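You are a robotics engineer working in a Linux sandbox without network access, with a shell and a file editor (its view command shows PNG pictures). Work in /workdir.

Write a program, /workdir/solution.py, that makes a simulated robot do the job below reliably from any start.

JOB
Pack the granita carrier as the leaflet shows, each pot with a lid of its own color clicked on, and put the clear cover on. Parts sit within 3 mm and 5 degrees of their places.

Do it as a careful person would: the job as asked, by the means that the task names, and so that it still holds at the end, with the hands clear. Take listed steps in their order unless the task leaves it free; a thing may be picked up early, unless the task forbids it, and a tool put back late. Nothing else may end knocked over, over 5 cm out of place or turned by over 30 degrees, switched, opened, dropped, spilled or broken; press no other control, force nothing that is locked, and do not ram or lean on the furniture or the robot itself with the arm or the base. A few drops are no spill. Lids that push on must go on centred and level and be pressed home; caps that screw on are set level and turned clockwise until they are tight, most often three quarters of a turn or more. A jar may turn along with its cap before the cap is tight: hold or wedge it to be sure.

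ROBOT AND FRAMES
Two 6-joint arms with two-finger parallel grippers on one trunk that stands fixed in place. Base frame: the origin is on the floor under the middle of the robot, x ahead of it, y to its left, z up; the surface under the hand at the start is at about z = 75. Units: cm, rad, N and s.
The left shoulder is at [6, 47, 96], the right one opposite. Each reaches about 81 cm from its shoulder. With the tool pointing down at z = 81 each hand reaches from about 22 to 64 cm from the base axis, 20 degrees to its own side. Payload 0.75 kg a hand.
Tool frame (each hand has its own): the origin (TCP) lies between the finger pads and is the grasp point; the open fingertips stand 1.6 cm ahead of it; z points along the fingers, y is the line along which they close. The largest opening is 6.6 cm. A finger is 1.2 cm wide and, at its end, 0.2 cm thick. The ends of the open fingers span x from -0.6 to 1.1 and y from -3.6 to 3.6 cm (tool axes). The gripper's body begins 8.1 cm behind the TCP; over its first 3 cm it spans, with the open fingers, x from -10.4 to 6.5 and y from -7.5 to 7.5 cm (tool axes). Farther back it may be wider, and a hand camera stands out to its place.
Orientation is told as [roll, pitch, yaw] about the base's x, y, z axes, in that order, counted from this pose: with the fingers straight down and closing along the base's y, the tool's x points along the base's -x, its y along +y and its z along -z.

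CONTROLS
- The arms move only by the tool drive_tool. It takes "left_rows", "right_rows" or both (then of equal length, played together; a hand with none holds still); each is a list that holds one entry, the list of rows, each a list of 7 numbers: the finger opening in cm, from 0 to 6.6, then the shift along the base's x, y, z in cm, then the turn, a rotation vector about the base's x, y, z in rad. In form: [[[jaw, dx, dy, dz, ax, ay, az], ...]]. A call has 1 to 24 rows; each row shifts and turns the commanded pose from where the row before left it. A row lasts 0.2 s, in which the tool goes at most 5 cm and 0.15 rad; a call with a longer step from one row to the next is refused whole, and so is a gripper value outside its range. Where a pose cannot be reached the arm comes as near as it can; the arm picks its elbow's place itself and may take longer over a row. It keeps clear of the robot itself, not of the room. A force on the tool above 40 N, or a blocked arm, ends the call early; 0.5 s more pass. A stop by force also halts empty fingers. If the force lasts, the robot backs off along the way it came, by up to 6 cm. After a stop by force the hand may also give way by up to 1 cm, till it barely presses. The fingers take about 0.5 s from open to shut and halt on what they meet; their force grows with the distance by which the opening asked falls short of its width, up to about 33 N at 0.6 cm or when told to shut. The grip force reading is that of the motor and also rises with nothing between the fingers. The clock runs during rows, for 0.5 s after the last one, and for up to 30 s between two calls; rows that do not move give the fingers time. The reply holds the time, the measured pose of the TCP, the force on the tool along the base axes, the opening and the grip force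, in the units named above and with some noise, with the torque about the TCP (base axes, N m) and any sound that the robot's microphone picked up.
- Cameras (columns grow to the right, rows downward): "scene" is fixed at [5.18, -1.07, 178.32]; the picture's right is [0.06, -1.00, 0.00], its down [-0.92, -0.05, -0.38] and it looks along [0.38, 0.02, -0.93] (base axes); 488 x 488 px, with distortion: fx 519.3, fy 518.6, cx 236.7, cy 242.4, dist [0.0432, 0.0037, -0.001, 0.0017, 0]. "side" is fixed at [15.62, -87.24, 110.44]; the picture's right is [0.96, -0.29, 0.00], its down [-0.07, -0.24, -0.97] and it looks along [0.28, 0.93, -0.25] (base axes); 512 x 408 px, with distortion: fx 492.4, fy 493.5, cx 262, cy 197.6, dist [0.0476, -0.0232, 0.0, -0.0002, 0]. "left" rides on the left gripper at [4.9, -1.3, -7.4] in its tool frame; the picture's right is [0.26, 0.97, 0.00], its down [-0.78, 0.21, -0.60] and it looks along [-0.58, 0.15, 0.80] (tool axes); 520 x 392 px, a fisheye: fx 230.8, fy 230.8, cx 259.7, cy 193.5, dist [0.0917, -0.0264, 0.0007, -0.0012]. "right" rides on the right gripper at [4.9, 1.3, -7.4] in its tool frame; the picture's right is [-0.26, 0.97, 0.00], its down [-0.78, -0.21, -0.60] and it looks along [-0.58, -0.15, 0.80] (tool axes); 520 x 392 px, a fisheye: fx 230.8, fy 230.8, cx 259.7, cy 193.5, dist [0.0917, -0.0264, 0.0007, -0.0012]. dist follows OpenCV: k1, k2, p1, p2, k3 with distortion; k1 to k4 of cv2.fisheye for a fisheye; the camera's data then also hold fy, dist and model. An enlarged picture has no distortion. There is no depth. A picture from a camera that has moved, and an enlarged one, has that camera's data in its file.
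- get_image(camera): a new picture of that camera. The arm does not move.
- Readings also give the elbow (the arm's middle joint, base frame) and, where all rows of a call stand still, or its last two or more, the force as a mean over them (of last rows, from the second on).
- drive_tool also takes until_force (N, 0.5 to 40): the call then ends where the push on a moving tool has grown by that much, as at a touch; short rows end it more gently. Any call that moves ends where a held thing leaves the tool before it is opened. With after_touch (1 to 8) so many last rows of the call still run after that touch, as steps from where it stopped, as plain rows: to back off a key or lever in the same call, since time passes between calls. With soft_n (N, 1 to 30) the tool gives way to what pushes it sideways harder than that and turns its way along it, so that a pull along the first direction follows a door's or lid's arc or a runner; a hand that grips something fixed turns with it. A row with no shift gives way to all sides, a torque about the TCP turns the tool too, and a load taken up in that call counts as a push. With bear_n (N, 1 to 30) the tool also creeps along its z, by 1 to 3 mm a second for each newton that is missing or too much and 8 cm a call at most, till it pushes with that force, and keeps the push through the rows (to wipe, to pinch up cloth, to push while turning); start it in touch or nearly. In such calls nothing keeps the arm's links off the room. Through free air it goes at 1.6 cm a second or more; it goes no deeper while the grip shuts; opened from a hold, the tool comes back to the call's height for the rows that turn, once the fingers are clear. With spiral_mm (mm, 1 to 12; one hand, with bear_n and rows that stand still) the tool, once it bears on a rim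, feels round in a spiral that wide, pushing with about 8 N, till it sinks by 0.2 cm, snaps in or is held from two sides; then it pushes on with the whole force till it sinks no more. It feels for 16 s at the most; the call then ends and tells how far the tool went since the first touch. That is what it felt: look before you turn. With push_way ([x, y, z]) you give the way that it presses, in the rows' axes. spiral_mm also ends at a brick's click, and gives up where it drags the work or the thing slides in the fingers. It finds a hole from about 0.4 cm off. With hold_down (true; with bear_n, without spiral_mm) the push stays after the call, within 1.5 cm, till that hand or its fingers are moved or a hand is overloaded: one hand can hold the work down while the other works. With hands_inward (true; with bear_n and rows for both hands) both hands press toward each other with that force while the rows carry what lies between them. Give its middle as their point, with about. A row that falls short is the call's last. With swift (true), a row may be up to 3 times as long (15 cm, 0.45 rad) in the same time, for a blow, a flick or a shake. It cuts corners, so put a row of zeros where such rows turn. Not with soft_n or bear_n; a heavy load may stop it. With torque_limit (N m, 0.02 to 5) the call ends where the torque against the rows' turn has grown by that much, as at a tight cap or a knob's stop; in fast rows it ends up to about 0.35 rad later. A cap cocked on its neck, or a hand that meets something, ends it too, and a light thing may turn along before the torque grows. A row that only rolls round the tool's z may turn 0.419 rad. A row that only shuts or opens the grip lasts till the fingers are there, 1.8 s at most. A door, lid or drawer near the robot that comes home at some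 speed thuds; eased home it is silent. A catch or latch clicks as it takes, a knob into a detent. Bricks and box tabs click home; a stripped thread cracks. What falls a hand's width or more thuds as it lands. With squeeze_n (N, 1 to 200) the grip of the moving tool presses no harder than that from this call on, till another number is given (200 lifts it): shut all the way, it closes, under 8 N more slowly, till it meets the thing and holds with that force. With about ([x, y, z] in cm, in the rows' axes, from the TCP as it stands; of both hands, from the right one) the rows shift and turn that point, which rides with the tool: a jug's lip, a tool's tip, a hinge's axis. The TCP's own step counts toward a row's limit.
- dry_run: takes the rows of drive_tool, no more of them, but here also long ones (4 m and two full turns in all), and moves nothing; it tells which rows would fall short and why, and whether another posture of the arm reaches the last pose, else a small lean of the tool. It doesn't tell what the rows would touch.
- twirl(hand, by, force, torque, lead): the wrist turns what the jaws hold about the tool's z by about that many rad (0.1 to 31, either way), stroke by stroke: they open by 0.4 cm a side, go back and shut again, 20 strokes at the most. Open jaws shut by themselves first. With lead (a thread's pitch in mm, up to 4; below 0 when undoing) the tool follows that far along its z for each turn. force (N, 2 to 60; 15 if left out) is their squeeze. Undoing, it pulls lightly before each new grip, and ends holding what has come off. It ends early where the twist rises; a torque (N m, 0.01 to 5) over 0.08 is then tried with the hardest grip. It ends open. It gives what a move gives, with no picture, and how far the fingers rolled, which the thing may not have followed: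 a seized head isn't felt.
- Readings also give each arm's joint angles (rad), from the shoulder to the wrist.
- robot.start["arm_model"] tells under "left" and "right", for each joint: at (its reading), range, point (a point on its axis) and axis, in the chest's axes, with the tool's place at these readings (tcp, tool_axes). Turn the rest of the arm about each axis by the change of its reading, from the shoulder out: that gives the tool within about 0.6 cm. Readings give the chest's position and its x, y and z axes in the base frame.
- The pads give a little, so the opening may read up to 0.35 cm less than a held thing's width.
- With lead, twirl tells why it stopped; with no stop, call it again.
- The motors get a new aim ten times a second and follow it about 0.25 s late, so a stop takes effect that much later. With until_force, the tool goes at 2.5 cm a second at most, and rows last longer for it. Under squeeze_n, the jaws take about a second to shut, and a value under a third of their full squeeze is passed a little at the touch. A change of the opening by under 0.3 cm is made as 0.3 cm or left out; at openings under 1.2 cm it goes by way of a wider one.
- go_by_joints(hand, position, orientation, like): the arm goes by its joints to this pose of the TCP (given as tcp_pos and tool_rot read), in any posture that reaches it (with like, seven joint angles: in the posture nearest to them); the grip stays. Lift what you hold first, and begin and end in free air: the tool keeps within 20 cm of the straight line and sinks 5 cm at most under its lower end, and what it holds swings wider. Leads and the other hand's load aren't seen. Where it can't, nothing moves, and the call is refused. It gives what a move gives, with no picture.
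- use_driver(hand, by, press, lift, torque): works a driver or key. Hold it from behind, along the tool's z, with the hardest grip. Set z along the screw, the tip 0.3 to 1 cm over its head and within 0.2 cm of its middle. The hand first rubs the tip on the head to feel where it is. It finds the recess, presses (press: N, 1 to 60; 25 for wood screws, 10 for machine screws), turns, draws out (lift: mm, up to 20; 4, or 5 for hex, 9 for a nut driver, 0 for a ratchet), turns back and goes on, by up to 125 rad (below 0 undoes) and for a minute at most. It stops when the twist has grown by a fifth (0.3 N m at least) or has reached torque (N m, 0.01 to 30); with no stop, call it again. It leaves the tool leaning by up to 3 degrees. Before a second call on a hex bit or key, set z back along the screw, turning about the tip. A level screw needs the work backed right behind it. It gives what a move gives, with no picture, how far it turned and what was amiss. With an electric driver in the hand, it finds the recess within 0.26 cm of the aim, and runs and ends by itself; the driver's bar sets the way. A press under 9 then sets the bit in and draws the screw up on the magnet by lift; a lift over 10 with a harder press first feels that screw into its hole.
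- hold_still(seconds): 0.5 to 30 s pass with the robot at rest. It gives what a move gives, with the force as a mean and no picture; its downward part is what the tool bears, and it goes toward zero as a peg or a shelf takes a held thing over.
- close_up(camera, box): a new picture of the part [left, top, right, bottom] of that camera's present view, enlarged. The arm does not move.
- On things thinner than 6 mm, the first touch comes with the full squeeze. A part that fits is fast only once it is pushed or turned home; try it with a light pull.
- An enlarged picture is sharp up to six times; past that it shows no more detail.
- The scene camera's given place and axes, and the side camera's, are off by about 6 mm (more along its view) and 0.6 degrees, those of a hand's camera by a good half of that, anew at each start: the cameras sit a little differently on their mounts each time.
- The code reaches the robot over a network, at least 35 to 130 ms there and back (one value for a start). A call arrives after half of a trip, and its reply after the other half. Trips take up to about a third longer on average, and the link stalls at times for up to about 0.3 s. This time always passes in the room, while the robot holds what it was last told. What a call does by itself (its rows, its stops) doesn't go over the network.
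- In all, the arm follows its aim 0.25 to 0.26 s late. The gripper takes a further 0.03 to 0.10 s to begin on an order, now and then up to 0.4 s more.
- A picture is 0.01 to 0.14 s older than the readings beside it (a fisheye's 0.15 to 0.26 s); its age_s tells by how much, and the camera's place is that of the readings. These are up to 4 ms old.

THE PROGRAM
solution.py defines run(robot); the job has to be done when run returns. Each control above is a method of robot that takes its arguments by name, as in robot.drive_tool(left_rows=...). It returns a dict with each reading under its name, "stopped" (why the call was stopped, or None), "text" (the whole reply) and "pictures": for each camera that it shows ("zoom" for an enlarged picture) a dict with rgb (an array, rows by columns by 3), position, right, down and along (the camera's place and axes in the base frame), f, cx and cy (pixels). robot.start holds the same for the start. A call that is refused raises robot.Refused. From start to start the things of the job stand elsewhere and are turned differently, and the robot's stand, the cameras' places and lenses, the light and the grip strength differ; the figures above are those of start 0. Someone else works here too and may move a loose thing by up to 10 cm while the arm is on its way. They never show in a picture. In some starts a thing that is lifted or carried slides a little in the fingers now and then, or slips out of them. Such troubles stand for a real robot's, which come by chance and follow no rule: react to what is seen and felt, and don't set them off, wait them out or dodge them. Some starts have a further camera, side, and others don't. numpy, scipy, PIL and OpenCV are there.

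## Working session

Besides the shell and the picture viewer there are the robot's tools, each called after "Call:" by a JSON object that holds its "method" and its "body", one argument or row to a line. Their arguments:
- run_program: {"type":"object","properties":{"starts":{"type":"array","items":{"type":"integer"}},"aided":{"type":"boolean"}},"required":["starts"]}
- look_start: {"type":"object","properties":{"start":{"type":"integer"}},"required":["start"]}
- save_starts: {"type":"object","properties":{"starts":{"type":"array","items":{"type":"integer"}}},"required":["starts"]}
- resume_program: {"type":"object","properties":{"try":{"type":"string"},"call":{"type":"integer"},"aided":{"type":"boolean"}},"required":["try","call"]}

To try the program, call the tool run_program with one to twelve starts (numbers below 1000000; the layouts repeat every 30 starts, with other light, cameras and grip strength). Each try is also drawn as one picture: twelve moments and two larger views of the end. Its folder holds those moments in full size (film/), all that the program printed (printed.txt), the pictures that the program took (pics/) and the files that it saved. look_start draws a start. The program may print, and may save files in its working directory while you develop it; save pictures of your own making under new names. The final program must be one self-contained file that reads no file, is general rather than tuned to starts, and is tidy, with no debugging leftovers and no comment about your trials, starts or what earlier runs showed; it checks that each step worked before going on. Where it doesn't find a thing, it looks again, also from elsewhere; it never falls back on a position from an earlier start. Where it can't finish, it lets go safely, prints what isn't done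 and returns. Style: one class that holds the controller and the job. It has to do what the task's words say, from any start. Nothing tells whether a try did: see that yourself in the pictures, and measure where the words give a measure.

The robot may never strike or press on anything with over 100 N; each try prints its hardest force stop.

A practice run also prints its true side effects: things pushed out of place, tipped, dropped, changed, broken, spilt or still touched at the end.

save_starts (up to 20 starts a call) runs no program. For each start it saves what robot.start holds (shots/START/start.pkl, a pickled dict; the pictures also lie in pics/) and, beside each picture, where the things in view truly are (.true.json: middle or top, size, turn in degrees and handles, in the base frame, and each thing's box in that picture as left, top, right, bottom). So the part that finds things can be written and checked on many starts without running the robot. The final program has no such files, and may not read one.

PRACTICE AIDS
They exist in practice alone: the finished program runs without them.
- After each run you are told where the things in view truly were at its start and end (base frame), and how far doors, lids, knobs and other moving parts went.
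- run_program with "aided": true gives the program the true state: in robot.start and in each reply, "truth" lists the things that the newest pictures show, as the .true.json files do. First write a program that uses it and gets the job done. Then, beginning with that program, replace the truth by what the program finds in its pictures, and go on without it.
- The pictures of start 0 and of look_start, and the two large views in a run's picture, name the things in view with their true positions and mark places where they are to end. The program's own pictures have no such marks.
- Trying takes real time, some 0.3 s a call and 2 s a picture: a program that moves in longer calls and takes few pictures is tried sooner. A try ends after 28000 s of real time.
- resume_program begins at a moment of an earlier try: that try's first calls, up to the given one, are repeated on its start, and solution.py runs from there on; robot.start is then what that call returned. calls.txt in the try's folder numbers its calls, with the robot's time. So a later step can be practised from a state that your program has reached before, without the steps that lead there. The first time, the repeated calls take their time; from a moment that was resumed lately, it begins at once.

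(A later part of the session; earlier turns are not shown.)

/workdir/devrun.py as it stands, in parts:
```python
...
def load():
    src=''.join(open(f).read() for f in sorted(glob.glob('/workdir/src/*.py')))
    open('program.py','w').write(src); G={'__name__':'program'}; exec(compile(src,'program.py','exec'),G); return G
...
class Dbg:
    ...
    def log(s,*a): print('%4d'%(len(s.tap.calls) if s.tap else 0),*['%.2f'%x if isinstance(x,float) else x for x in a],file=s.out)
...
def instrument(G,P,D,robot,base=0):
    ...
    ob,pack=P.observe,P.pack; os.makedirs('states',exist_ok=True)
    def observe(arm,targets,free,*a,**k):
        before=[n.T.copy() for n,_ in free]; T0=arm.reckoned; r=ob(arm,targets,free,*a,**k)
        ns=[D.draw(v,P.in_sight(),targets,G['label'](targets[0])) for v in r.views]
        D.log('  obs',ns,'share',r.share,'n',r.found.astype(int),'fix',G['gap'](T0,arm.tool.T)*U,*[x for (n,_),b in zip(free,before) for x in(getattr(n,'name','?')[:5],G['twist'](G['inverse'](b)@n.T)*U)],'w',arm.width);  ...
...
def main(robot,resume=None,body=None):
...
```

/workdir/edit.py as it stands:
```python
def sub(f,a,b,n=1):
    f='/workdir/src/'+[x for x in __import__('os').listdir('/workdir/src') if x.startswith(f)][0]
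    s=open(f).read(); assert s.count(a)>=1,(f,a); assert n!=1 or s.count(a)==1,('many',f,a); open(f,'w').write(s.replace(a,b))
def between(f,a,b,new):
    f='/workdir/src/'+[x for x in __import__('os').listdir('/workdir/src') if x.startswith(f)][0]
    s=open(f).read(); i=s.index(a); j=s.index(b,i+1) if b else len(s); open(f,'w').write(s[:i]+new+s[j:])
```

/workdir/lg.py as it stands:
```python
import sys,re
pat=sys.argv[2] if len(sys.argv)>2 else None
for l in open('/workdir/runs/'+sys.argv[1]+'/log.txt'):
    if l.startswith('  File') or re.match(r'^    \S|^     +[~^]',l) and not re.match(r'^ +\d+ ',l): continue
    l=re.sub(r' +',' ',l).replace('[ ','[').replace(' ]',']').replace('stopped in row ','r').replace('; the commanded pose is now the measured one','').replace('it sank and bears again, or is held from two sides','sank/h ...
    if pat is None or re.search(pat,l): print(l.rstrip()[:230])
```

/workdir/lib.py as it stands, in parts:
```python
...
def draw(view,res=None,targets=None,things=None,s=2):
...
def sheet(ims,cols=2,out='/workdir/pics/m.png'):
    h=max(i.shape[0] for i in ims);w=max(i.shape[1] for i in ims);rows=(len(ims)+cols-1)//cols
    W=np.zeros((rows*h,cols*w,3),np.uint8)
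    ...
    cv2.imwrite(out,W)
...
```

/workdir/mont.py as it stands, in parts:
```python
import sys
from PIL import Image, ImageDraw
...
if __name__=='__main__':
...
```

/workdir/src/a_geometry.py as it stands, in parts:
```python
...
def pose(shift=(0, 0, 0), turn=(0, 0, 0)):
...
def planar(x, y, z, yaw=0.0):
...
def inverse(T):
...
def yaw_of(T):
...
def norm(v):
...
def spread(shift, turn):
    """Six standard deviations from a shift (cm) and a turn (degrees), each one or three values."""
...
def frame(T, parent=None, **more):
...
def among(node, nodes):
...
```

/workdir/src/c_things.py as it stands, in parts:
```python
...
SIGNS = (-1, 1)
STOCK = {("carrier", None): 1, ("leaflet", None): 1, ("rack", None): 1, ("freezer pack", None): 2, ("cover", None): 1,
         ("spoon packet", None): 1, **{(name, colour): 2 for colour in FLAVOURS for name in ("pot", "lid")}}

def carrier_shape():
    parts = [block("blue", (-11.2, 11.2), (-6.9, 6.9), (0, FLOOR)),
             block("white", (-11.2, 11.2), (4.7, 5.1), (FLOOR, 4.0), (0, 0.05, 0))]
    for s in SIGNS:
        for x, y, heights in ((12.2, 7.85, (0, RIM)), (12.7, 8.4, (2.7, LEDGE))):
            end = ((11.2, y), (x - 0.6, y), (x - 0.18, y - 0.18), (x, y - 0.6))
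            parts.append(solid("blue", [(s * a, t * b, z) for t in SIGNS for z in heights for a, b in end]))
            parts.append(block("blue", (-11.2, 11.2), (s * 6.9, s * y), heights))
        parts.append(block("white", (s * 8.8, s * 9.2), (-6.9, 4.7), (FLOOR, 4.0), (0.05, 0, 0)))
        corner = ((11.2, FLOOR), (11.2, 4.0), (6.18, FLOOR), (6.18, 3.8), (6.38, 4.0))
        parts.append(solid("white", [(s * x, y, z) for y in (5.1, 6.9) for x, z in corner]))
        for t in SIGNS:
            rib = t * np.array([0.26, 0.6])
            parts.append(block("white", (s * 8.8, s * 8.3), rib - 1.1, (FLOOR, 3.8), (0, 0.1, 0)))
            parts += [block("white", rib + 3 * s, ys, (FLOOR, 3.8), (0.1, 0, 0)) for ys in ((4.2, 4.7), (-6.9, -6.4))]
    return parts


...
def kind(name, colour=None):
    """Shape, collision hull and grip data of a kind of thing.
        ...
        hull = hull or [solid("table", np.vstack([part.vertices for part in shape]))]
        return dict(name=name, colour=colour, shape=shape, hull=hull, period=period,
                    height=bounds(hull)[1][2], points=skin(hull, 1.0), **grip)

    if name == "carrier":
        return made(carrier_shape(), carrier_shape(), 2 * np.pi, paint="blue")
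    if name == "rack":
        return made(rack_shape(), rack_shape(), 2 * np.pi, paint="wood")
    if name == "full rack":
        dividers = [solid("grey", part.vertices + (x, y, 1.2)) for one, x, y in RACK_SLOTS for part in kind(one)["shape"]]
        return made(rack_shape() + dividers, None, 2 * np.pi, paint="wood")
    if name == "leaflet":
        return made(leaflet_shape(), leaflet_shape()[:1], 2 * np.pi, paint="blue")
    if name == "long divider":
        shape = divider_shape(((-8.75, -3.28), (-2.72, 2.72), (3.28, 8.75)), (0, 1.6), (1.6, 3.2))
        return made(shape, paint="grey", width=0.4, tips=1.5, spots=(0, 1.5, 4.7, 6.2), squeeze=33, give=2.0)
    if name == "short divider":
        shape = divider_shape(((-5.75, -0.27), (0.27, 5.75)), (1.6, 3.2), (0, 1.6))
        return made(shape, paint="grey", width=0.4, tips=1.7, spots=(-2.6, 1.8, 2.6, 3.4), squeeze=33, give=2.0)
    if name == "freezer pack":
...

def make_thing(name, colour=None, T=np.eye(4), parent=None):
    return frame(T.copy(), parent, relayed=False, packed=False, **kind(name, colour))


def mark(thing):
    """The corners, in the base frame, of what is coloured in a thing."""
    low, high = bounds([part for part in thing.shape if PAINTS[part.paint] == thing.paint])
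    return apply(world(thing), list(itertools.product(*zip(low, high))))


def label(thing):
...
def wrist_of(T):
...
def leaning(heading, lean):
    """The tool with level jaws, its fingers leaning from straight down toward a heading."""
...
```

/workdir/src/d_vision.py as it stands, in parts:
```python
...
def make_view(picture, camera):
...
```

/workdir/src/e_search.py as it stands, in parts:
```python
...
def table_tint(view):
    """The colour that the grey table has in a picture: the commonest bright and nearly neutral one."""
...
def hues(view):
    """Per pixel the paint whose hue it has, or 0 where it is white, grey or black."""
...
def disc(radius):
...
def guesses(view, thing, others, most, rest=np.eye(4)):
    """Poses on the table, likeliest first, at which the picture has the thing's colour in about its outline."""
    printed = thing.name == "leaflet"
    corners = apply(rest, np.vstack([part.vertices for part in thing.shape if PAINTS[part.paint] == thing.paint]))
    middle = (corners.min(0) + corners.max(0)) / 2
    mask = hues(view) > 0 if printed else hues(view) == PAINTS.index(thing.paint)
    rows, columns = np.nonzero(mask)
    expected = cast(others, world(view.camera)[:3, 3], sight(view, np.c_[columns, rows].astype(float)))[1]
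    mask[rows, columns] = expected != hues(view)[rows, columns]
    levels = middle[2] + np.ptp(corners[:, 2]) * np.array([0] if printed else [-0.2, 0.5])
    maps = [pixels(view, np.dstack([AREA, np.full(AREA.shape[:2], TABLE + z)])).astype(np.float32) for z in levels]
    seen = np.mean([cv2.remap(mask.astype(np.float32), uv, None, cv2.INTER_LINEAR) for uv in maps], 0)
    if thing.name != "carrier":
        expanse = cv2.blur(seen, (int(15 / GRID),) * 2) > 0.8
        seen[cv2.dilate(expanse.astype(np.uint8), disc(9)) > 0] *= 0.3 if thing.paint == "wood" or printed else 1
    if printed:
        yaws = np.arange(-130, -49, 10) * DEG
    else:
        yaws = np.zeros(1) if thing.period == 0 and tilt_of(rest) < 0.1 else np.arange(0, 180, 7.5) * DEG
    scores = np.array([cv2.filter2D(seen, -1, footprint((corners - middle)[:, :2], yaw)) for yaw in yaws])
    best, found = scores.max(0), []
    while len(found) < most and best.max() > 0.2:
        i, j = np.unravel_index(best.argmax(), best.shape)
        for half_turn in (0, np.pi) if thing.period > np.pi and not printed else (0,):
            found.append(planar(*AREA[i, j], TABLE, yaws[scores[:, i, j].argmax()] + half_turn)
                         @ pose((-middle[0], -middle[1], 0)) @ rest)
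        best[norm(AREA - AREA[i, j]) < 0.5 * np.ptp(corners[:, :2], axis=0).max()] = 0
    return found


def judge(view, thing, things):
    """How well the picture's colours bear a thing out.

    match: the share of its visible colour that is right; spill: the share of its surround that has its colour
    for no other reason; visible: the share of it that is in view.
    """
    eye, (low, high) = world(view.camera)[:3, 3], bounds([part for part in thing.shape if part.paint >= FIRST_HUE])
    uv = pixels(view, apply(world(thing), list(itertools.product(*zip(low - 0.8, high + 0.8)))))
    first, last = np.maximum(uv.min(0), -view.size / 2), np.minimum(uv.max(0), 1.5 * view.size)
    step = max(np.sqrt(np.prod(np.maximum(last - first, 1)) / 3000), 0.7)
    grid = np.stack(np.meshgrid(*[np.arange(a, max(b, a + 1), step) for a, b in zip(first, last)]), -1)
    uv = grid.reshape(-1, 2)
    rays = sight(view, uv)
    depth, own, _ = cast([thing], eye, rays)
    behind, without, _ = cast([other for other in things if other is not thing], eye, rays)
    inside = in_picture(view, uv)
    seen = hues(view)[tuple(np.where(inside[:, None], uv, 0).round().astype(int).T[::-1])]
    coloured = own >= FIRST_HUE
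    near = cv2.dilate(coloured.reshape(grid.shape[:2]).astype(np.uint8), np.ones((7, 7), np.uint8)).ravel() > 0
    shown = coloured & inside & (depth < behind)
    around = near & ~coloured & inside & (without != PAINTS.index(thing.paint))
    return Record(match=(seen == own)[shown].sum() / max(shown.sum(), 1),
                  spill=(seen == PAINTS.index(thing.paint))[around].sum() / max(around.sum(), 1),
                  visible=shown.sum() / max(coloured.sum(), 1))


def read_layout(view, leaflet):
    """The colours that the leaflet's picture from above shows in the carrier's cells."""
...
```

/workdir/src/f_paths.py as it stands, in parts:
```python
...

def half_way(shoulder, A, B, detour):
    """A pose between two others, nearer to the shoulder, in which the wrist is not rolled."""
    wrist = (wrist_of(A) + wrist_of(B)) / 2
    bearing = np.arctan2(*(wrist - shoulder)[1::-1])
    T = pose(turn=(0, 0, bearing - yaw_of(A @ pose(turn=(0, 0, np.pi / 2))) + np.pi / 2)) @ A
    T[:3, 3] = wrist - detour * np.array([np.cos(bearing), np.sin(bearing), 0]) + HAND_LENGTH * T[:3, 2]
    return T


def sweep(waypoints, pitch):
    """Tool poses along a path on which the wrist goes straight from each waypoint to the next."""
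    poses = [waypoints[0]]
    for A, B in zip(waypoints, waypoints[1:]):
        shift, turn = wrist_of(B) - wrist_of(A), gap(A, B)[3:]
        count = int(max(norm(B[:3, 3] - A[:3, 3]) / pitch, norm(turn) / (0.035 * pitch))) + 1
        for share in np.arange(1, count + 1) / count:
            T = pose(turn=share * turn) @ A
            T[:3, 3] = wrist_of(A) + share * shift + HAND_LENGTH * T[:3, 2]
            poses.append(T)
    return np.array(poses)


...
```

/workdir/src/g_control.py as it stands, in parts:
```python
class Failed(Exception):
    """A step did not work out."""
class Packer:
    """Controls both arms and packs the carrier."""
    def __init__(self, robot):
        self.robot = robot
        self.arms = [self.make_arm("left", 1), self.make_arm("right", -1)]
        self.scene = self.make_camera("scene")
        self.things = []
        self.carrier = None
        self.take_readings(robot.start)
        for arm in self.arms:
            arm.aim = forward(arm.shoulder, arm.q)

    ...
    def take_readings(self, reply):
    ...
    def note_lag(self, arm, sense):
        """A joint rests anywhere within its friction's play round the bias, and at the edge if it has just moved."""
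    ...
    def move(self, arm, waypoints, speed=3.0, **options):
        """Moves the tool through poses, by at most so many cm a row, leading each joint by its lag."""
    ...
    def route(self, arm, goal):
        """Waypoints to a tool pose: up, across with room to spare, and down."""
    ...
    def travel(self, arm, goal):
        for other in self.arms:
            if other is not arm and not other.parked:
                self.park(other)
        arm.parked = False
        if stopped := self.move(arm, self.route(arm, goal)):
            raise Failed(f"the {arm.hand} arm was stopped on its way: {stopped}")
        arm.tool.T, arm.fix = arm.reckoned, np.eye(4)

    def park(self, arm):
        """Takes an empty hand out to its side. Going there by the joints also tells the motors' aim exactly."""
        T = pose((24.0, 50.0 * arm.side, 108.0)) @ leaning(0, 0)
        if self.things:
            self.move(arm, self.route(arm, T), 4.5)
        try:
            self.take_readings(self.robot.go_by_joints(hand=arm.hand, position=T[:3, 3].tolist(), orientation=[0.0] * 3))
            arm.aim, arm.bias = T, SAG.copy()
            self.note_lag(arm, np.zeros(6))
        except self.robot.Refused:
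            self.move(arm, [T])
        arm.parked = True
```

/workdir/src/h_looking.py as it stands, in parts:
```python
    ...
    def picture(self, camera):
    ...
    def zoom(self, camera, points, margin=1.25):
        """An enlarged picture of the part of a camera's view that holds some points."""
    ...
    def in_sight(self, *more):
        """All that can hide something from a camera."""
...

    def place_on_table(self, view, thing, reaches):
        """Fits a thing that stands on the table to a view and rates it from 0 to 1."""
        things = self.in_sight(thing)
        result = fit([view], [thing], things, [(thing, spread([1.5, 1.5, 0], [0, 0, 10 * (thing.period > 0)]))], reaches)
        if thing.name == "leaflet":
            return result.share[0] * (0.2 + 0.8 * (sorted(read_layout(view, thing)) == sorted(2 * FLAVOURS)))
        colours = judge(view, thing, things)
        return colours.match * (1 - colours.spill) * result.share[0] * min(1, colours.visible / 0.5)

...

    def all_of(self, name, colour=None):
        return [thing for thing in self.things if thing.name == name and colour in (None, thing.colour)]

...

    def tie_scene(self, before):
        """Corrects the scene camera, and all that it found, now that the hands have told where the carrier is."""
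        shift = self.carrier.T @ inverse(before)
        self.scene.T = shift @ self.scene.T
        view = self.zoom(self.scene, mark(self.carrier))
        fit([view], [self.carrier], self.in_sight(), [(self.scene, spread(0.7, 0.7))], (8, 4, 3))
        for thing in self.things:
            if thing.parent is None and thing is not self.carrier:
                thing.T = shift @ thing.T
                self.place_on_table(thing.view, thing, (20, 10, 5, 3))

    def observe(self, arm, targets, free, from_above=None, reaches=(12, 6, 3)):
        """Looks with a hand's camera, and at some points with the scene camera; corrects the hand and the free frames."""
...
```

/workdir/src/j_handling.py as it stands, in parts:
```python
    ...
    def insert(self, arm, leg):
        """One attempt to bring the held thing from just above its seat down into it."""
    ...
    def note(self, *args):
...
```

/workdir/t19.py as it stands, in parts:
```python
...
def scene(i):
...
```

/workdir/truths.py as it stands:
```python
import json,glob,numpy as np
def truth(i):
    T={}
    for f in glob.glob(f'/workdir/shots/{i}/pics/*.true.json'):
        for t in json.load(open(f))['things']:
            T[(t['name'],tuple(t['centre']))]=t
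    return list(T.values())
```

```bash
cd /workdir && python3 lg.py 020_start5 '^(?!.*obs)'
```

```text
 0 PACK long divider None call 66 t 5
 0 leg long divider right 7.50 0.35 [50.68 -14.26 76.]
 18 aligned [-0.14 -0.05 35.74 -0.4 0.46 -0.39]
 26 entered True [0.02 -0.37 23.9 -0.61 0.67 -0.05]
 34 down [0.03 0.52 -1.14 -0.38 0.49 0.02] [3.7 1.7 12.1]
 37 RESULT [0.21 0.82 -1.13 -0.22 -0.27 -0.04]
 37 PACK short divider None call 103 t 35
 37 leg short divider right 0.00 0.09 [51.24 -17.19 76.]
 55 aligned [0.04 0.43 35.39 0.23 -0.05 -0.34]
 62 entered True [-0.02 -0.25 23.64 0.31 -0.38 -0.4]
 71 down [1.5 0.73 -2.08 1.07 -1.39 -0.38] [6.4 3.7 16.]
 74 RESULT [1.49 0.78 -2.08 1.01 -1.31 0.2]
 74 PACK short divider None call 140 t 66
 74 leg short divider right 7.50 0.15 [50.14 -11.29 76.]
 92 aligned [-0.56 0.01 34.56 0.46 -0.12 0.49]
 99 entered True [-0.36 0.06 23.17 0.7 -0.12 0.56]
 107 down [1.12 0.7 -1.76 0.98 -0.46 0.5] [-1.2 -1.9 11.8]
 110 RESULT [1.12 0.72 -1.76 0.98 -0.48 0.36]
 110 PACK freezer pack None call 176 t 96
 110 leg freezer pack right 0.00 0.15 [52.52 -24.28 76.]
 131 aligned [0.52 0.08 34.75 -0.22 0.63 0.39]
 137 entered True [-0.19 -0.59 24.01 0.14 0. 0.35]
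 145 down [1.55 1.07 -0.75 0.32 -0.48 0.45] [5.9 2.6 13.6]
 148 RESULT [1.81 1.31 -1.23 0.24 -0.22 -0.26]
 148 PACK freezer pack None call 214 t 125
 148 leg freezer pack right 7.50 0.75 [48.83 -4.22 76.]
 170 aligned [-0.29 -0.33 33.5 0.23 -0. 0.09]
 176 entered True [-1.14 -0.54 24.09 0.43 -0.13 0.39]
 183 down [1.01 0.72 0.5 1.18 -0.74 0.6] [0.8 0. 10.2]
 186 RESULT [-0.53 -3.66 1.22 -3.73 -0.09 -0.42]
 186 PACK spoon packet None call 252 t 155
 186 leg spoon packet right 7.50 1.94 [57.7 -12.96 78.64]
 206 aligned [-0.3 -0.03 10.28 -0.3 0.26 0.39]
 212 entered True [-0.57 0.76 -0.44 -0.18 0.29 0.38]
 213 down [-0.17 0.82 -3.48 -0.21 0.46 0.18] [-14.2 -7.9 2.5]
 216 RESULT [1.19 -0.56 -3.61 1.88 3.91 1.3]
 216 PACK pot green call 282 t 184
 216 leg green pot right 45.00 2.38 [54.73 -19.6 76.]
 226 STOP r5 (right hand): the held thing left the tool
 226 Traceback (most recent call last):
program.Failed: the right arm was stopped on its way: r5 (right hand): the held thing left the tool

 226 END t 192
```

```bash
cd /workdir && python3 lg.py 020_start5 | tail -12; python3 t21.py runs/020_start5 216 226 | cut -c1-190; ls runs/020_start5/dbg | tail -3; ls runs/020_start5/film; python3 mont.py 3 1 $(ls runs/020_start5/dbg/*.jpg | tail -5) $(ls runs/020_start5/film/*.png | tail -1)
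```

```text
 213 down [-0.17 0.82 -3.48 -0.21 0.46 0.18] [-14.2 -7.9 2.5]
 216 obs [42] share [0.65 0.92] n [33 204] fix [0.31 1.14 -0.59 0.02 0.02 0.08] spoon [-1.61 -1.01 -0.38 3.01 -2.88 0.46] w 2.30
 216 RESULT [1.19 -0.56 -3.61 1.88 3.91 1.3]
 216 PACK pot green call 282 t 184
 216 leg green pot right 45.00 2.38 [54.73 -19.6 76.]
 218 obs [43] share [0.77] n [46] fix [0.06 0.09 0.51 0.01 0.17 -0.] pot [-1.63 -0.76 -0. -0. -0. 0.] w 6.59
 220 obs [44] share [0.7] n [51] fix [-0.02 -0. -0.2 -0.16 0.43 0.] pot [0.27 -0.14 0. -0. -0. -0.] w 6.59
 226 STOP r5 (right hand): the held thing left the tool
 226 Traceback (most recent call last):
program.Failed: the right arm was stopped on its way: r5 (right hand): the held thing left the tool

 226 END t 192
216 get_image
217 r 15 cmd [-8.13 26.29 -3.43] [  705.33    -3.3  -1118.04] pos [49.13  8.89 85.74] rot [  27. -755.  489.] F [-11.4 -19.8   2.9] w 6.59  
218 get_image
219 r 4 cmd [ 0.5  -0.4  -3.55] [  0.86  -4.02 -15.36] pos [49.72  8.63 82.6 ] rot [  23. -766.  476.] F [-1.3 -0.9  5.3] w 6.59  
220 get_image
221 r 2 cmd [-0.11  0.4  -0.3 ] [-0.  0. -0.] pos [49.74  8.65 81.82] rot [  18. -761.  478.] F [-11.5 -19.7   4.4] w 6.59  
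222 r 2 cmd [-0.11  0.2  -0.73] [-0.  0. -0.] pos [49.68  8.8  81.15] rot [  17. -759.  475.] F [-4.4 -7.9  4.5] w 6.59  
223 r 2 cmd [-0.31 -0.21 -1.24] [-0.  0. -0.] pos [49.48  8.85 80.37] rot [  23. -766.  471.] F [2.9 1.9 3.7] w 6.59  
224 r 6 cmd [0. 0. 0.] [-0.  0. -0.] pos [49.41  8.82 79.98] rot [  19. -766.  480.] F [-2.1 -5.2  2.8] w 4.54  {'squeeze_n': 15}
225 r 6 cmd [0.13 0.37 5.58] [ 27.48 -19.05   7.09] pos [49.19  8.61 82.54] rot [  12. -758.  480.] F [ 2.6  4.4 -8.8] w 4.54  
226 r 16 cmd [  4.43 -28.93   4.75] [   -0.87    51.03 -1035.54] pos [49.    8.42 93.37] rot [  26. -770.  471.] F [-3.5 -5.9  2. ] w 2.55 stopped in row 5 (right hand): the held thing left 
042.jpg
043.jpg
044.jpg
00_112s.png
01_133s.png
02_149s.png
03_167s.png
04_188s.png
05_210s.png
06_234s.png
07_260s.png
08_290s.png
09_322s.png
10_359s.png
11_388s.png
```

View /workdir/pics/m.png

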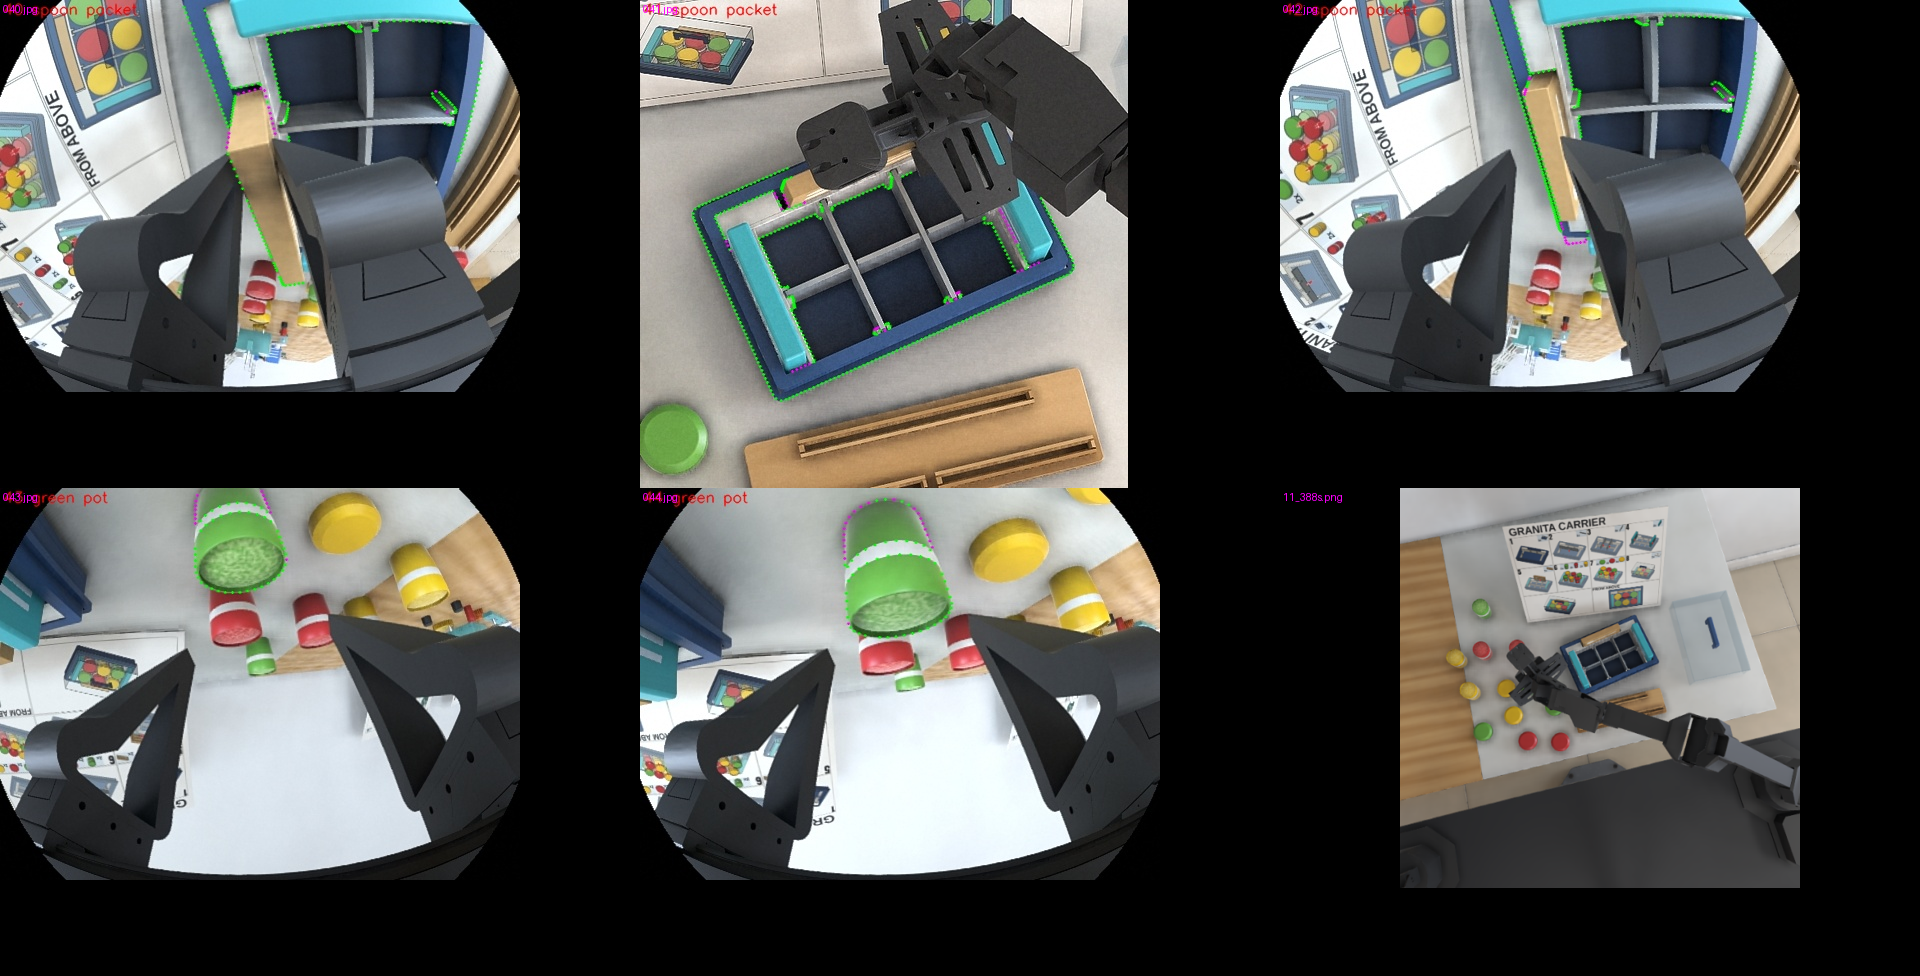

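```bash
cd /workdir && cat > t22.py <<'E'
import pickle,time,sys,glob,os
os.environ['OMP_NUM_THREADS']=os.environ['OPENBLAS_NUM_THREADS']='1'
exec(''.join(open(f).read() for f in sorted(glob.glob('/workdir/src/*.py'))))
from truths import truth
from lib import draw,sheet
ims=[]
for i in map(int,sys.argv[1:]):
    st=pickle.load(open(f'shots/{i}/start.pkl','rb')); P=Packer(Record(start=st))
    t=[t for t in truth(i) if t['name']=='carrier base'][0]; P.things.append(make_thing('carrier',None,planar(*t['centre'][:2],75,t['yaw']*DEG)))
    v=make_view(st['pictures']['scene'],P.scene); v.tint=table_tint(v); L=[make_thing('leaflet',None,T) for T in guesses(v,make_thing('leaflet'),P.in_sight(),6)]
    G0=[(l.T[:2,3].round(0).tolist(),round(yaw_of(l.T)/DEG)) for l in L]
    R=[P.place_on_table(v,l,(6,3)) for l in L]
    print(i,t['centre'][:2],[(g,round(r,2)) for g,r in zip(G0,R)][:4])
    ims.append(draw(v,None,L[:1],P.in_sight(*L[:1]),s=1))
sheet(ims,3)
E
python3 t22.py 0 3 7 2 4 5
```

```text
0 [52.5, -5.1] [(([13.0, -21.0], -60), np.float64(0.0)), (([32.0, -0.0], -90), np.float64(0.04)), (([32.0, 9.0], -90), np.float64(0.04)), (([32.0, 15.0], -90), np.float64(0.05))]
3 [54.4, 1.9] [(([16.0, 26.0], -80), np.float64(0.0)), (([27.0, 52.0], -130), np.float64(0.0)), (([17.0, 41.0], -90), np.float64(0.0)), (([44.0, 14.0], -90), np.float64(0.14))]
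7 [49.0, -15.4] [(([32.0, 5.0], -90), np.float64(0.04)), (([32.0, -2.0], -90), np.float64(0.04)), (([32.0, -11.0], -90), np.float64(0.05)), (([25.0, -9.0], -90), np.float64(0.05))]
2 [58.5, -5.8] [(([40.0, 3.0], -90), np.float64(0.08)), (([40.0, -3.0], -90), np.float64(0.05)), (([29.0, 49.0], -90), np.float64(0.0)), (([43.0, 51.0], -120), np.float64(0.0))]
4 [59.7, -7.9] [(([36.0, -1.0], -90), np.float64(0.03)), (([37.0, -6.0], -90), np.float64(0.03)), (([74.0, -3.0], -90), np.float64(1.0)), (([35.0, 42.0], -50), np.float64(0.01))]
5 [51.3, -13.9] [(([31.0, 5.0], -90), np.float64(0.06)), (([22.0, 44.0], -90), np.float64(0.0)), (([65.0, -13.0], -100), np.float64(1.0)), (([21.0, 38.0], -50), np.float64(0.0))]
```

View /workdir/pics/m.png

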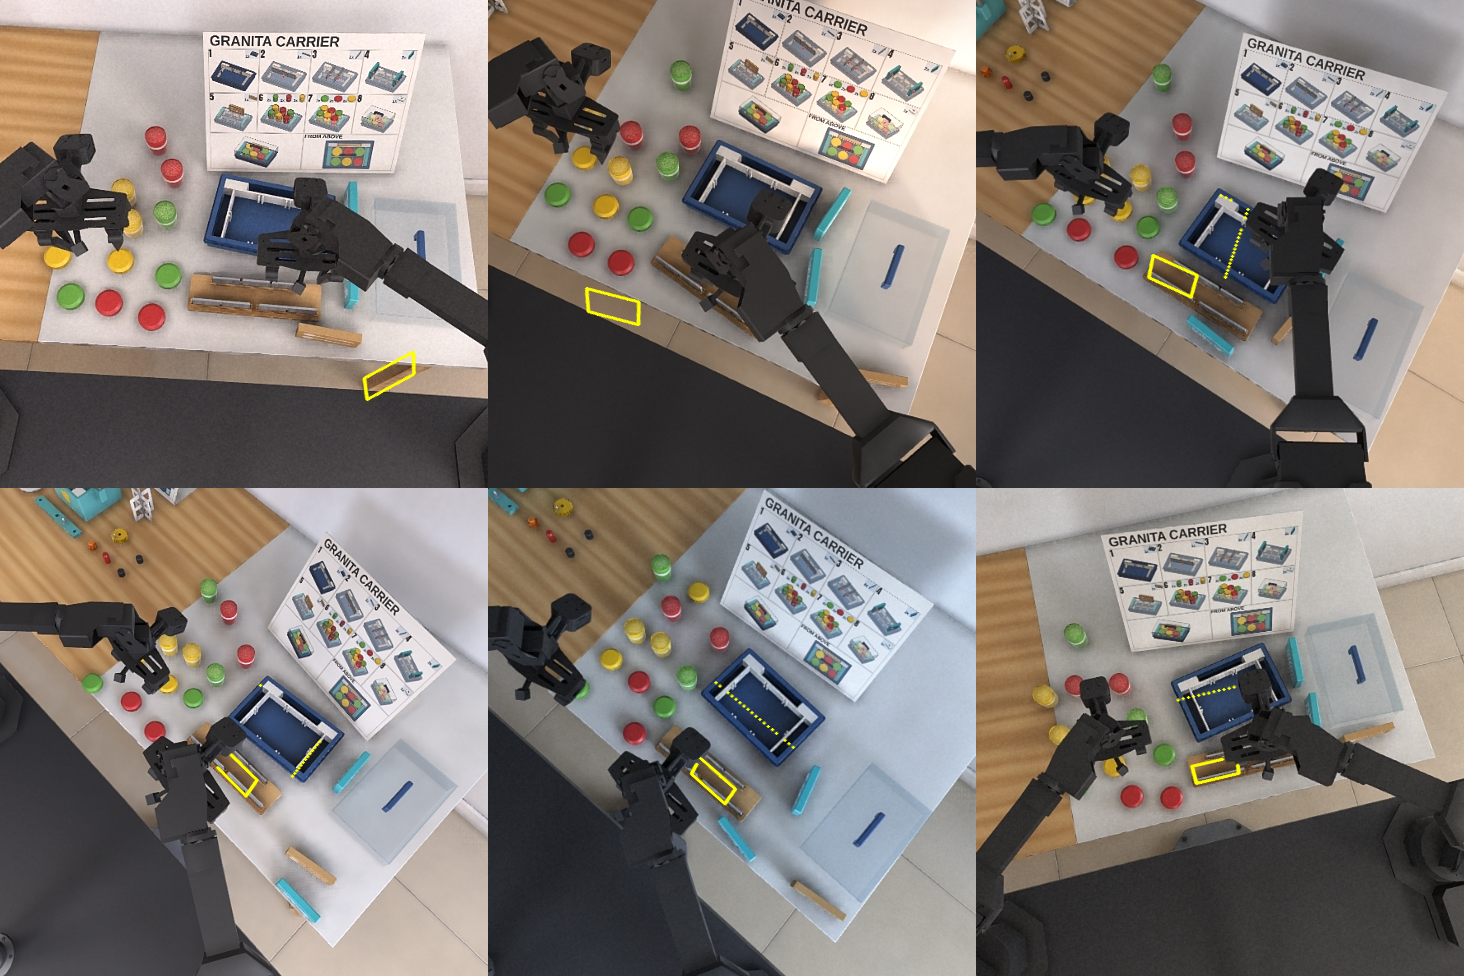

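```bash
cd /workdir && cp -r src src_v1 && python3 - <<'E'
from edit import *
sub('e_','''    mask = hues(view) > 0 if printed else hues(view) == PAINTS.index(thing.paint)
''','''    mask = np.isin(hues(view), [PAINTS.index(paint) for paint in (("blue", "teal", *FLAVOURS) if printed else [thing.paint])])
''')
sub('e_','''    if thing.name != "carrier":
        expanse = cv2.blur(seen, (int(15 / GRID),) * 2) > 0.8
        seen[cv2.dilate(expanse.astype(np.uint8), disc(9)) > 0] *= 0.3 if thing.paint == "wood" or printed else 1
''','''    if thing.paint == "wood":
        expanse = cv2.blur(seen, (int(15 / GRID),) * 2) > 0.8
        seen[cv2.dilate(expanse.astype(np.uint8), disc(9)) > 0] *= 0.3
''')
between('c_','STOCK = {','\n\ndef carrier_shape','''NOWHERE = pose((0, 0, -500))
STOCK = [("carrier",), ("rack",), ("leaflet",), ("freezer pack",), ("freezer pack",), ("cover",), ("spoon packet",),
         *[(name, colour) for name in ("pot", "lid") for colour in 2 * FLAVOURS]]
''')
between('c_','''    if name == "full rack":''','''    if name == "leaflet":''','')
between('c_','def make_thing(','def mark(','''def make_thing(name, colour=None, T=NOWHERE, parent=None):
    return frame(T, parent, lost=parent is None, relayed=False, packed=False, **kind(name, colour))


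''')
between('h_','    def place_on_table(','    def all_of(','''    def place_on_table(self, view, thing, T, reaches):
        """Fits a thing that stands on the table at about a pose to a view, and rates the outcome from 0 to 1."""
        thing.T, things = T, self.in_sight()
        result = fit([view], [thing], things, [(thing, spread([1.5, 1.5, 0], [0, 0, 10 * (thing.period > 0)]))], reaches)
        if thing.name == "leaflet":
            rating = result.share[0] * (0.2 + 0.8 * (sorted(read_layout(view, thing)) == sorted(2 * FLAVOURS)))
        else:
            colours = judge(view, thing, things)
            rating = colours.match * (1 - colours.spill) * result.share[0] * min(1, colours.visible / 0.5)
        return Record(T=thing.T, rating=rating, corners=mark(thing))

    def seek(self, view, thing):
        """Looks in a view for a lost thing, and makes sure of it in an enlarged picture."""
        options = [self.place_on_table(view, thing, T, (6, 3)) for T in guesses(view, thing, self.in_sight(), 5)]
        options.sort(key=lambda option: -option.rating)
        best = Record(T=NOWHERE, rating=0.3)
        while options and best.rating < 0.55 and options[0].rating > 0.05:
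            close = [one for one in options if norm(one.corners.mean(0) - options[0].corners.mean(0)) < 3.5]
            options = [one for one in options if not among(one, close)]
            detail = self.zoom(view.camera, np.vstack([one.corners for one in close]))
            best = max([best] + [self.place_on_table(detail, thing, one.T, (20, 10, 5, 3)) for one in close],
                       key=lambda option: option.rating)
        thing.T, thing.lost = best.T, best.T is NOWHERE
        self.note("seek", label(thing), best.rating, best.T[:2, 3], yaw_of(best.T) / DEG)

    def missed(self, view):
        """The things on the table that a view shows to be gone from their places."""
        things = self.in_sight()
        colours = [(thing, judge(view, thing, things)) for thing in self.things if thing.parent is None and not thing.lost]
        return [thing for thing, seen in colours if seen.shown > 40 and seen.visible > 0.2 and seen.match < 0.45]

    def views_of_table(self):
        """Views in which to look for things: from the scene camera, and then from each hand."""
        for arm in self.arms:
            self.park(arm)
        yield self.picture(self.scene)
        yield self.picture(self.scene)
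        for arm, (x, y) in itertools.product(self.arms, ((30, 30), (42, 12))):
            if not arm.held:
                self.travel(arm, pose((x, y * arm.side, TABLE + 22)) @ leaning(-0.5 * arm.side, 15 * DEG))
                yield self.picture(arm.camera)

    def survey(self):
        """Makes sure where everything stands, and looks for what is lost or has been moved."""
        for view in self.views_of_table():
            for thing in self.missed(view) if view.camera is self.scene else ():
                thing.T, thing.lost = NOWHERE, True
            for thing in self.things:
                if thing.lost:
                    self.seek(view, thing)
            lost = [label(thing) for thing in self.things if thing.lost]
            if not lost:
                return
        raise Failed("not found: " + ", ".join(lost))

''')
between('h_','    def tie_scene(','    def observe(','''    def tie_scene(self, before):
        """Corrects the scene camera, and all that it found, now that the hands have told where the carrier is."""
        shift = self.carrier.T @ inverse(before)
        self.scene.T = shift @ self.scene.T
        view = self.zoom(self.scene, mark(self.carrier))
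        fit([view], [self.carrier], self.in_sight(), [(self.scene, spread(0.7, 0.7))], (8, 4, 3))
        view = self.picture(self.scene)
        for thing in self.things:
            if thing.parent is None and thing is not self.carrier:
                self.place_on_table(view, thing, shift @ thing.T, (4, 3))

''')
sub('e_','''                  visible=shown.sum() / max(coloured.sum(), 1))''','''                  visible=shown.sum() / max(coloured.sum(), 1), shown=shown.sum() * step ** 2)''')
sub('e_','''visible: the share of it that is in view.''','''visible and shown: the share of it, and the pixels of it, that are in view.''')
sub('g_','''        self.things = []
        self.carrier = None
''','''        self.things = [make_thing(*sort) for sort in STOCK]
        self.carrier, self.rack, self.leaflet = self.things[:3]
        self.things += [make_thing(name, None, planar(x, y, 1.2), self.rack) for name, x, y in RACK_SLOTS]
''')
sub('g_','''        for other in self.arms:
            if other is not arm and not other.parked:
                self.park(other)
''','''        for other in self.arms:
            if other is not arm:
                self.park(other)
''')
between('g_','    def park(',None,'''    def park(self, arm):
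        """Takes a hand out to its side, with its load upright. Going there by the joints also tells the motors' aim exactly."""
        if arm.parked:
            return
        T = pose((24.0, 50.0 * arm.side, 108.0)) @ leaning(0, 0)
        if arm.held:
            T[:3, :3] = unrolled(arm.tool.T, 0)[:3, :3]
            T[:3, 3] = (26.0, 50.0 * arm.side, 122.0) + HAND_LENGTH * T[:3, 2]
        if not self.carrier.lost or arm.tool.T[2, 3] < TABLE + 18:
            self.move(arm, self.route(arm, T), 3.0 if arm.held else 4.5)
        try:
            angles = Rotation.from_matrix(T[:3, :3] @ np.diag([-1, 1, -1])).as_euler("xyz")
            self.take_readings(self.robot.go_by_joints(hand=arm.hand, position=T[:3, 3].tolist(), orientation=angles.tolist()))
            arm.aim, arm.bias = T, SAG.copy()
            self.note_lag(arm, np.zeros(6))
        except self.robot.Refused:
            self.move(arm, [T])
        arm.parked = True
''')
between('f_','def half_way(','def sweep(','''def unrolled(T, bearing):
    """The tool pose, turned about the vertical so that its wrist needs no roll for an arm that has this bearing."""
    return pose(turn=(0, 0, bearing - yaw_of(T @ pose(turn=(0, 0, np.pi / 2))) + np.pi / 2)) @ T


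def half_way(shoulder, A, B, detour):
    """A pose between two others, nearer to the shoulder, in which the wrist is not rolled."""
    wrist = (wrist_of(A) + wrist_of(B)) / 2
    bearing = np.arctan2(*(wrist - shoulder)[1::-1])
    T = unrolled(A, bearing)
    T[:3, 3] = wrist - detour * np.array([np.cos(bearing), np.sin(bearing), 0]) + HAND_LENGTH * T[:3, 2]
    return T


''')
E
cat > solution.py <<'E'
import sys; sys.path.insert(0,'/workdir')
import devrun, numpy as np, pickle
def body(G,P,D):
    for arm in P.arms: P.park(arm)
    pickle.dump(P.robot.get_image(camera='scene')['pictures'],open('scene.pkl','wb'))
    try: P.survey()
    finally:
        v=P.picture(P.scene); D.draw(v,P.in_sight(),P.things,'survey',1.5)
    D.log([(G['label'](t),round(G['judge'](v,t,P.in_sight()).match,2)) for t in P.things if t.parent is None])
def run(robot): devrun.main(robot,body=body)
E
```

```text
(no output)
```

Call:
{"method": "run_program", "body": {
  "starts": [0,3]
}}

```text
start 0: the program ran to its end; ended at 27 s after 28 calls; force stops 0; side effects: none; picture: runs/021_start0/film.png
truly, at the start (base frame, cm): carrier base middle [52.5, -5.1, 77.1], turned -99.0 degrees; long divider middle [38.1, -2.7, 77.8], turned -92.0 degrees; short divider middle [33.5, 4.1, 77.8], turned -92.0 degrees; freezer pack middle [40.1, -21.9, 78.1], turned -3.0 degrees; short divider middle [33.1, -9.1, 77.8], turned -92.0 degrees; freezer pack middle [55.3, -22.1, 78.1], turned -1.0 degrees; spoon packet middle [28.3, -17.0, 77.8], turned -97.0 degrees; granita pot middle [49.7, 24.2, 77.7], turned -93.0 degrees; granita pot middle [62.3, 16.7, 77.7], turned 164.0 degrees; granita pot middle [53.9, 38.8, 77.7], turned -65.0 degrees; granita pot middle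 [52.1, 17.1, 77.7], turned -83.0 degrees; granita pot middle [56.8, 26.6, 77.7], turned 162.0 degrees; granita pot middle [70.5, 21.2, 77.7], turned 48.0 degrees; carrier cover middle [44.7, -34.5, 79.3], turned -2.0 degrees; pot lid middle [42.4, 39.1, 75.8], turned -5.0 degrees; pot lid middle [30.5, 17.9, 75.8], turned -89.0 degrees
truly, at the end (base frame, cm): carrier base middle [52.5, -5.1, 77.1], turned -99.0 degrees; long divider middle [38.1, -2.7, 77.8], turned -92.0 degrees; short divider middle [33.5, 4.1, 77.8], turned -92.0 degrees; freezer pack middle [40.1, -21.9, 78.1], turned -3.0 degrees; short divider middle [33.1, -9.1, 77.8], turned -92.0 degrees; freezer pack middle [55.3, -22.1, 78.1], turned -1.0 degrees; spoon packet middle [28.3, -17.0, 77.8], turned -97.0 degrees; granita pot middle [49.7, 24.2, 77.7], turned -93.0 degrees; granita pot middle [62.3, 16.7, 77.7], turned 164.0 degrees; granita pot middle [53.9, 38.8, 77.7], turned -65.0 degrees; granita pot middle [52.1, 17.1, 77.7], turned -83.0 degrees; granita pot middle [56.8, 26.6, 77.7], turned 162.0 degrees; granita pot middle [70.5, 21.2, 77.7], turned 48.0 degrees; carrier cover middle [44.7, -34.5, 79.3], turned -2.0 degrees; pot lid middle [42.4, 39.1, 75.8], turned -5.0 degrees; pot lid middle [30.5, 17.9, 75.8], turned -89.0 degrees

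start 3: the program ran to its end; ended at 26 s after 26 calls; force stops 0; side effects: none; picture: runs/021_start3/film.png
truly, at the start (base frame, cm): carrier base middle [54.4, 1.9, 77.1], turned -93.0 degrees; long divider middle [35.9, 1.1, 77.8], turned -101.0 degrees; short divider middle [32.4, 8.5, 77.8], turned -101.0 degrees; freezer pack middle [42.7, -16.5, 78.1], turned 15.0 degrees; short divider middle [29.9, -4.5, 77.8], turned -101.0 degrees; freezer pack middle [57.2, -14.9, 78.1], turned -10.0 degrees; spoon packet middle [29.5, -33.7, 77.8], turned 105.0 degrees; granita pot middle [47.7, 29.9, 77.7], turned -105.0 degrees; granita pot middle [60.6, 19.6, 77.7], turned -109.0 degrees; granita pot middle [74.7, 28.6, 77.7], turned 130.0 degrees; granita pot middle [52.9, 21.1, 77.7], turned -105.0 degrees; granita pot middle [55.7, 40.8, 77.7], turned -54.0 degrees; granita pot middle [56.3, 31.7, 77.7], turned 102.0 degrees; carrier cover middle [50.2, -29.5, 79.3], turned 1.0 degrees; pot lid middle [47.9, 39.7, 75.8], turned -86.0 degrees; pot lid middle [29.9, 20.9, 75.8], turned 101.0 degrees
truly, at the end (base frame, cm): carrier base middle [54.4, 1.9, 77.1], turned -93.0 degrees; long divider middle [35.9, 1.1, 77.8], turned -101.0 degrees; short divider middle [32.4, 8.5, 77.8], turned -101.0 degrees; freezer pack middle [42.7, -16.5, 78.1], turned 15.0 degrees; short divider middle [29.9, -4.5, 77.8], turned -101.0 degrees; freezer pack middle [57.2, -14.9, 78.1], turned -10.0 degrees; spoon packet middle [29.5, -33.7, 77.8], turned 105.0 degrees; granita pot middle [47.7, 29.9, 77.7], turned -105.0 degrees; granita pot middle [60.6, 19.6, 77.7], turned -109.0 degrees; granita pot middle [74.7, 28.6, 77.7], turned 130.0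 degrees; granita pot middle [52.9, 21.1, 77.7], turned -105.0 degrees; granita pot middle [55.7, 40.8, 77.7], turned -54.0 degrees; granita pot middle [56.3, 31.7, 77.7], turned 102.0 degrees; carrier cover middle [50.2, -29.5, 79.3], turned 1.0 degrees; pot lid middle [47.9, 39.7, 75.8], turned -86.0 degrees; pot lid middle [29.9, 20.9, 75.8], turned 101.0 degrees
```

```bash
cd /workdir && for s in 0 3; do python3 lg.py 021_start$s | tr '\n' ';' | sed 's/seek//g'; echo; done
```

```text
 5  carrier 0.93 [51.89 -5.58] -99.35; 6  rack 0.83 [37.48 -3.07] -91.90; 7  leaflet 0.98 [64.38 -11.82] -87.70; 8  freezer pack 0.80 [39.47 -22.32] 176.90; 9  freezer pack 0.72 [54.6 -22.55] -0.51; 10  cover 0.96 [44.02 -34.97] 177.99; 11  spoon packet 0.82 [27.61 -17.49] 82.71; 12  red pot 0.59 [61.61 16.24] 0.00; 13  green pot 0.63 [53.18 38.41] -0.00; 14  yellow pot 0.55 [49.03 23.78] 0.00; 15  red pot 0.61 [69.76 20.72] -0.00; 18  green pot 0.55 [51.37 16.67] 0.00; 21  yellow pot 0.50 [56.11 26.17] 0.00; 22  red lid 0.88 [32.23 26.49] -0.00; 23  green lid 0.93 [33.18 34.48] -0.00; 24  yellow lid 0.93 [41.4 25.42] -0.00; 25  red lid 0.93 [29.81 17.48] -0.00; 26  green lid 0.95 [38.66 15.1] 0.00; 27  yellow lid 0.85 [41.69 38.71] -0.00; 28 [('carrier', np.float64(0.93)), ('rack', np.float64(0.93)), ('leaflet', np.float64(0.04)), ('freezer pack', np.float64(0.89)), ('freezer pack', np.float64(0.86)), ('cover', np.float64(0.92)), ('spoon packet', np.float64(0.93)); 28 END t 48;
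 5  carrier 0.84 [53.95 0.95] -93.22; 6  rack 0.86 [35.53 0.2] -101.13; 7  leaflet 0.98 [68.38 -3.02] -88.87; 8  freezer pack 0.61 [42.27 -17.4] 14.56; 9  freezer pack 0.60 [56.7 -15.84] 170.91; 10  cover 0.88 [49.62 -30.35] 0.73; 11  spoon packet 0.86 [29.05 -34.5] 105.43; 12  red pot 0.63 [55.88 30.55] 0.00; 13  green pot 0.62 [74.21 27.49] -0.00; 14  yellow pot 0.65 [47.3 28.86] -0.00; 15  red pot 0.60 [60.19 18.49] -0.00; 16  green pot 0.56 [52.46 20.07] 0.00; 19  yellow pot 0.52 [55.32 39.59] -0.00; 20  red lid 0.97 [29.7 29.31] -0.00; 21  green lid 0.96 [39.89 20.74] 0.00; 22  yellow lid 0.95 [47.58 38.55] -0.00; 23  red lid 0.95 [29.62 19.91] 0.00; 24  green lid 0.91 [37.42 39.48] -0.00; 25  yellow lid 0.99 [39.37 28.77] -0.00; 26 [('carrier', np.float64(0.86)), ('rack', np.float64(0.91)), ('leaflet', np.float64(0.0)), ('freezer pack', np.float64(0.93)), ('freezer pack', np.float64(0.95)), ('cover', np.float64(0.81)), ('spoon packet', np.float64(0.91)),; 26 END t 44;
```

```bash
cd /workdir && ls runs/021_start0/pics | head -30 | tr '\n' ' '; python3 - <<'E'
import cv2,glob,numpy as np
a=cv2.imread('runs/020_start5/dbg/044.jpg')[0:170,170:350]; a=cv2.resize(a,None,fx=3.5,fy=3.5,interpolation=cv2.INTER_CUBIC)
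f=sorted(glob.glob('runs/021_start0/pics/*zoom*.png')); print(f[7:10],len(f))
b=[cv2.resize(cv2.imread(x),(595,595)) for x in (f[7],f[9])]
cv2.imwrite('pics/m.png',np.hstack([a]+b))
E
```

```text
000_left.json 000_left.png 000_right.json 000_right.png 000_scene.json 000_scene.png 000_side.json 000_side.png 004_scene.json 004_scene.png 005_scene.json 005_scene.png 006_zoom.json 006_zoom.png 007_zoom.json 007_zoom.png 008_zoom.json 008_zoom.png 009_zoom.json 009_zoom.png 010_zoom.json 010_zoom.png 012_zoom.json 012_zoom.png 013_zoom.json 013_zoom.png 014_zoom.json 014_zoom.png 015_zoom.json 015_zoom.png ['runs/021_start0/pics/014_zoom.png', 'runs/021_start0/pics/015_zoom.png', 'runs/021_start0/pics/016_zoom.png'] 23
```

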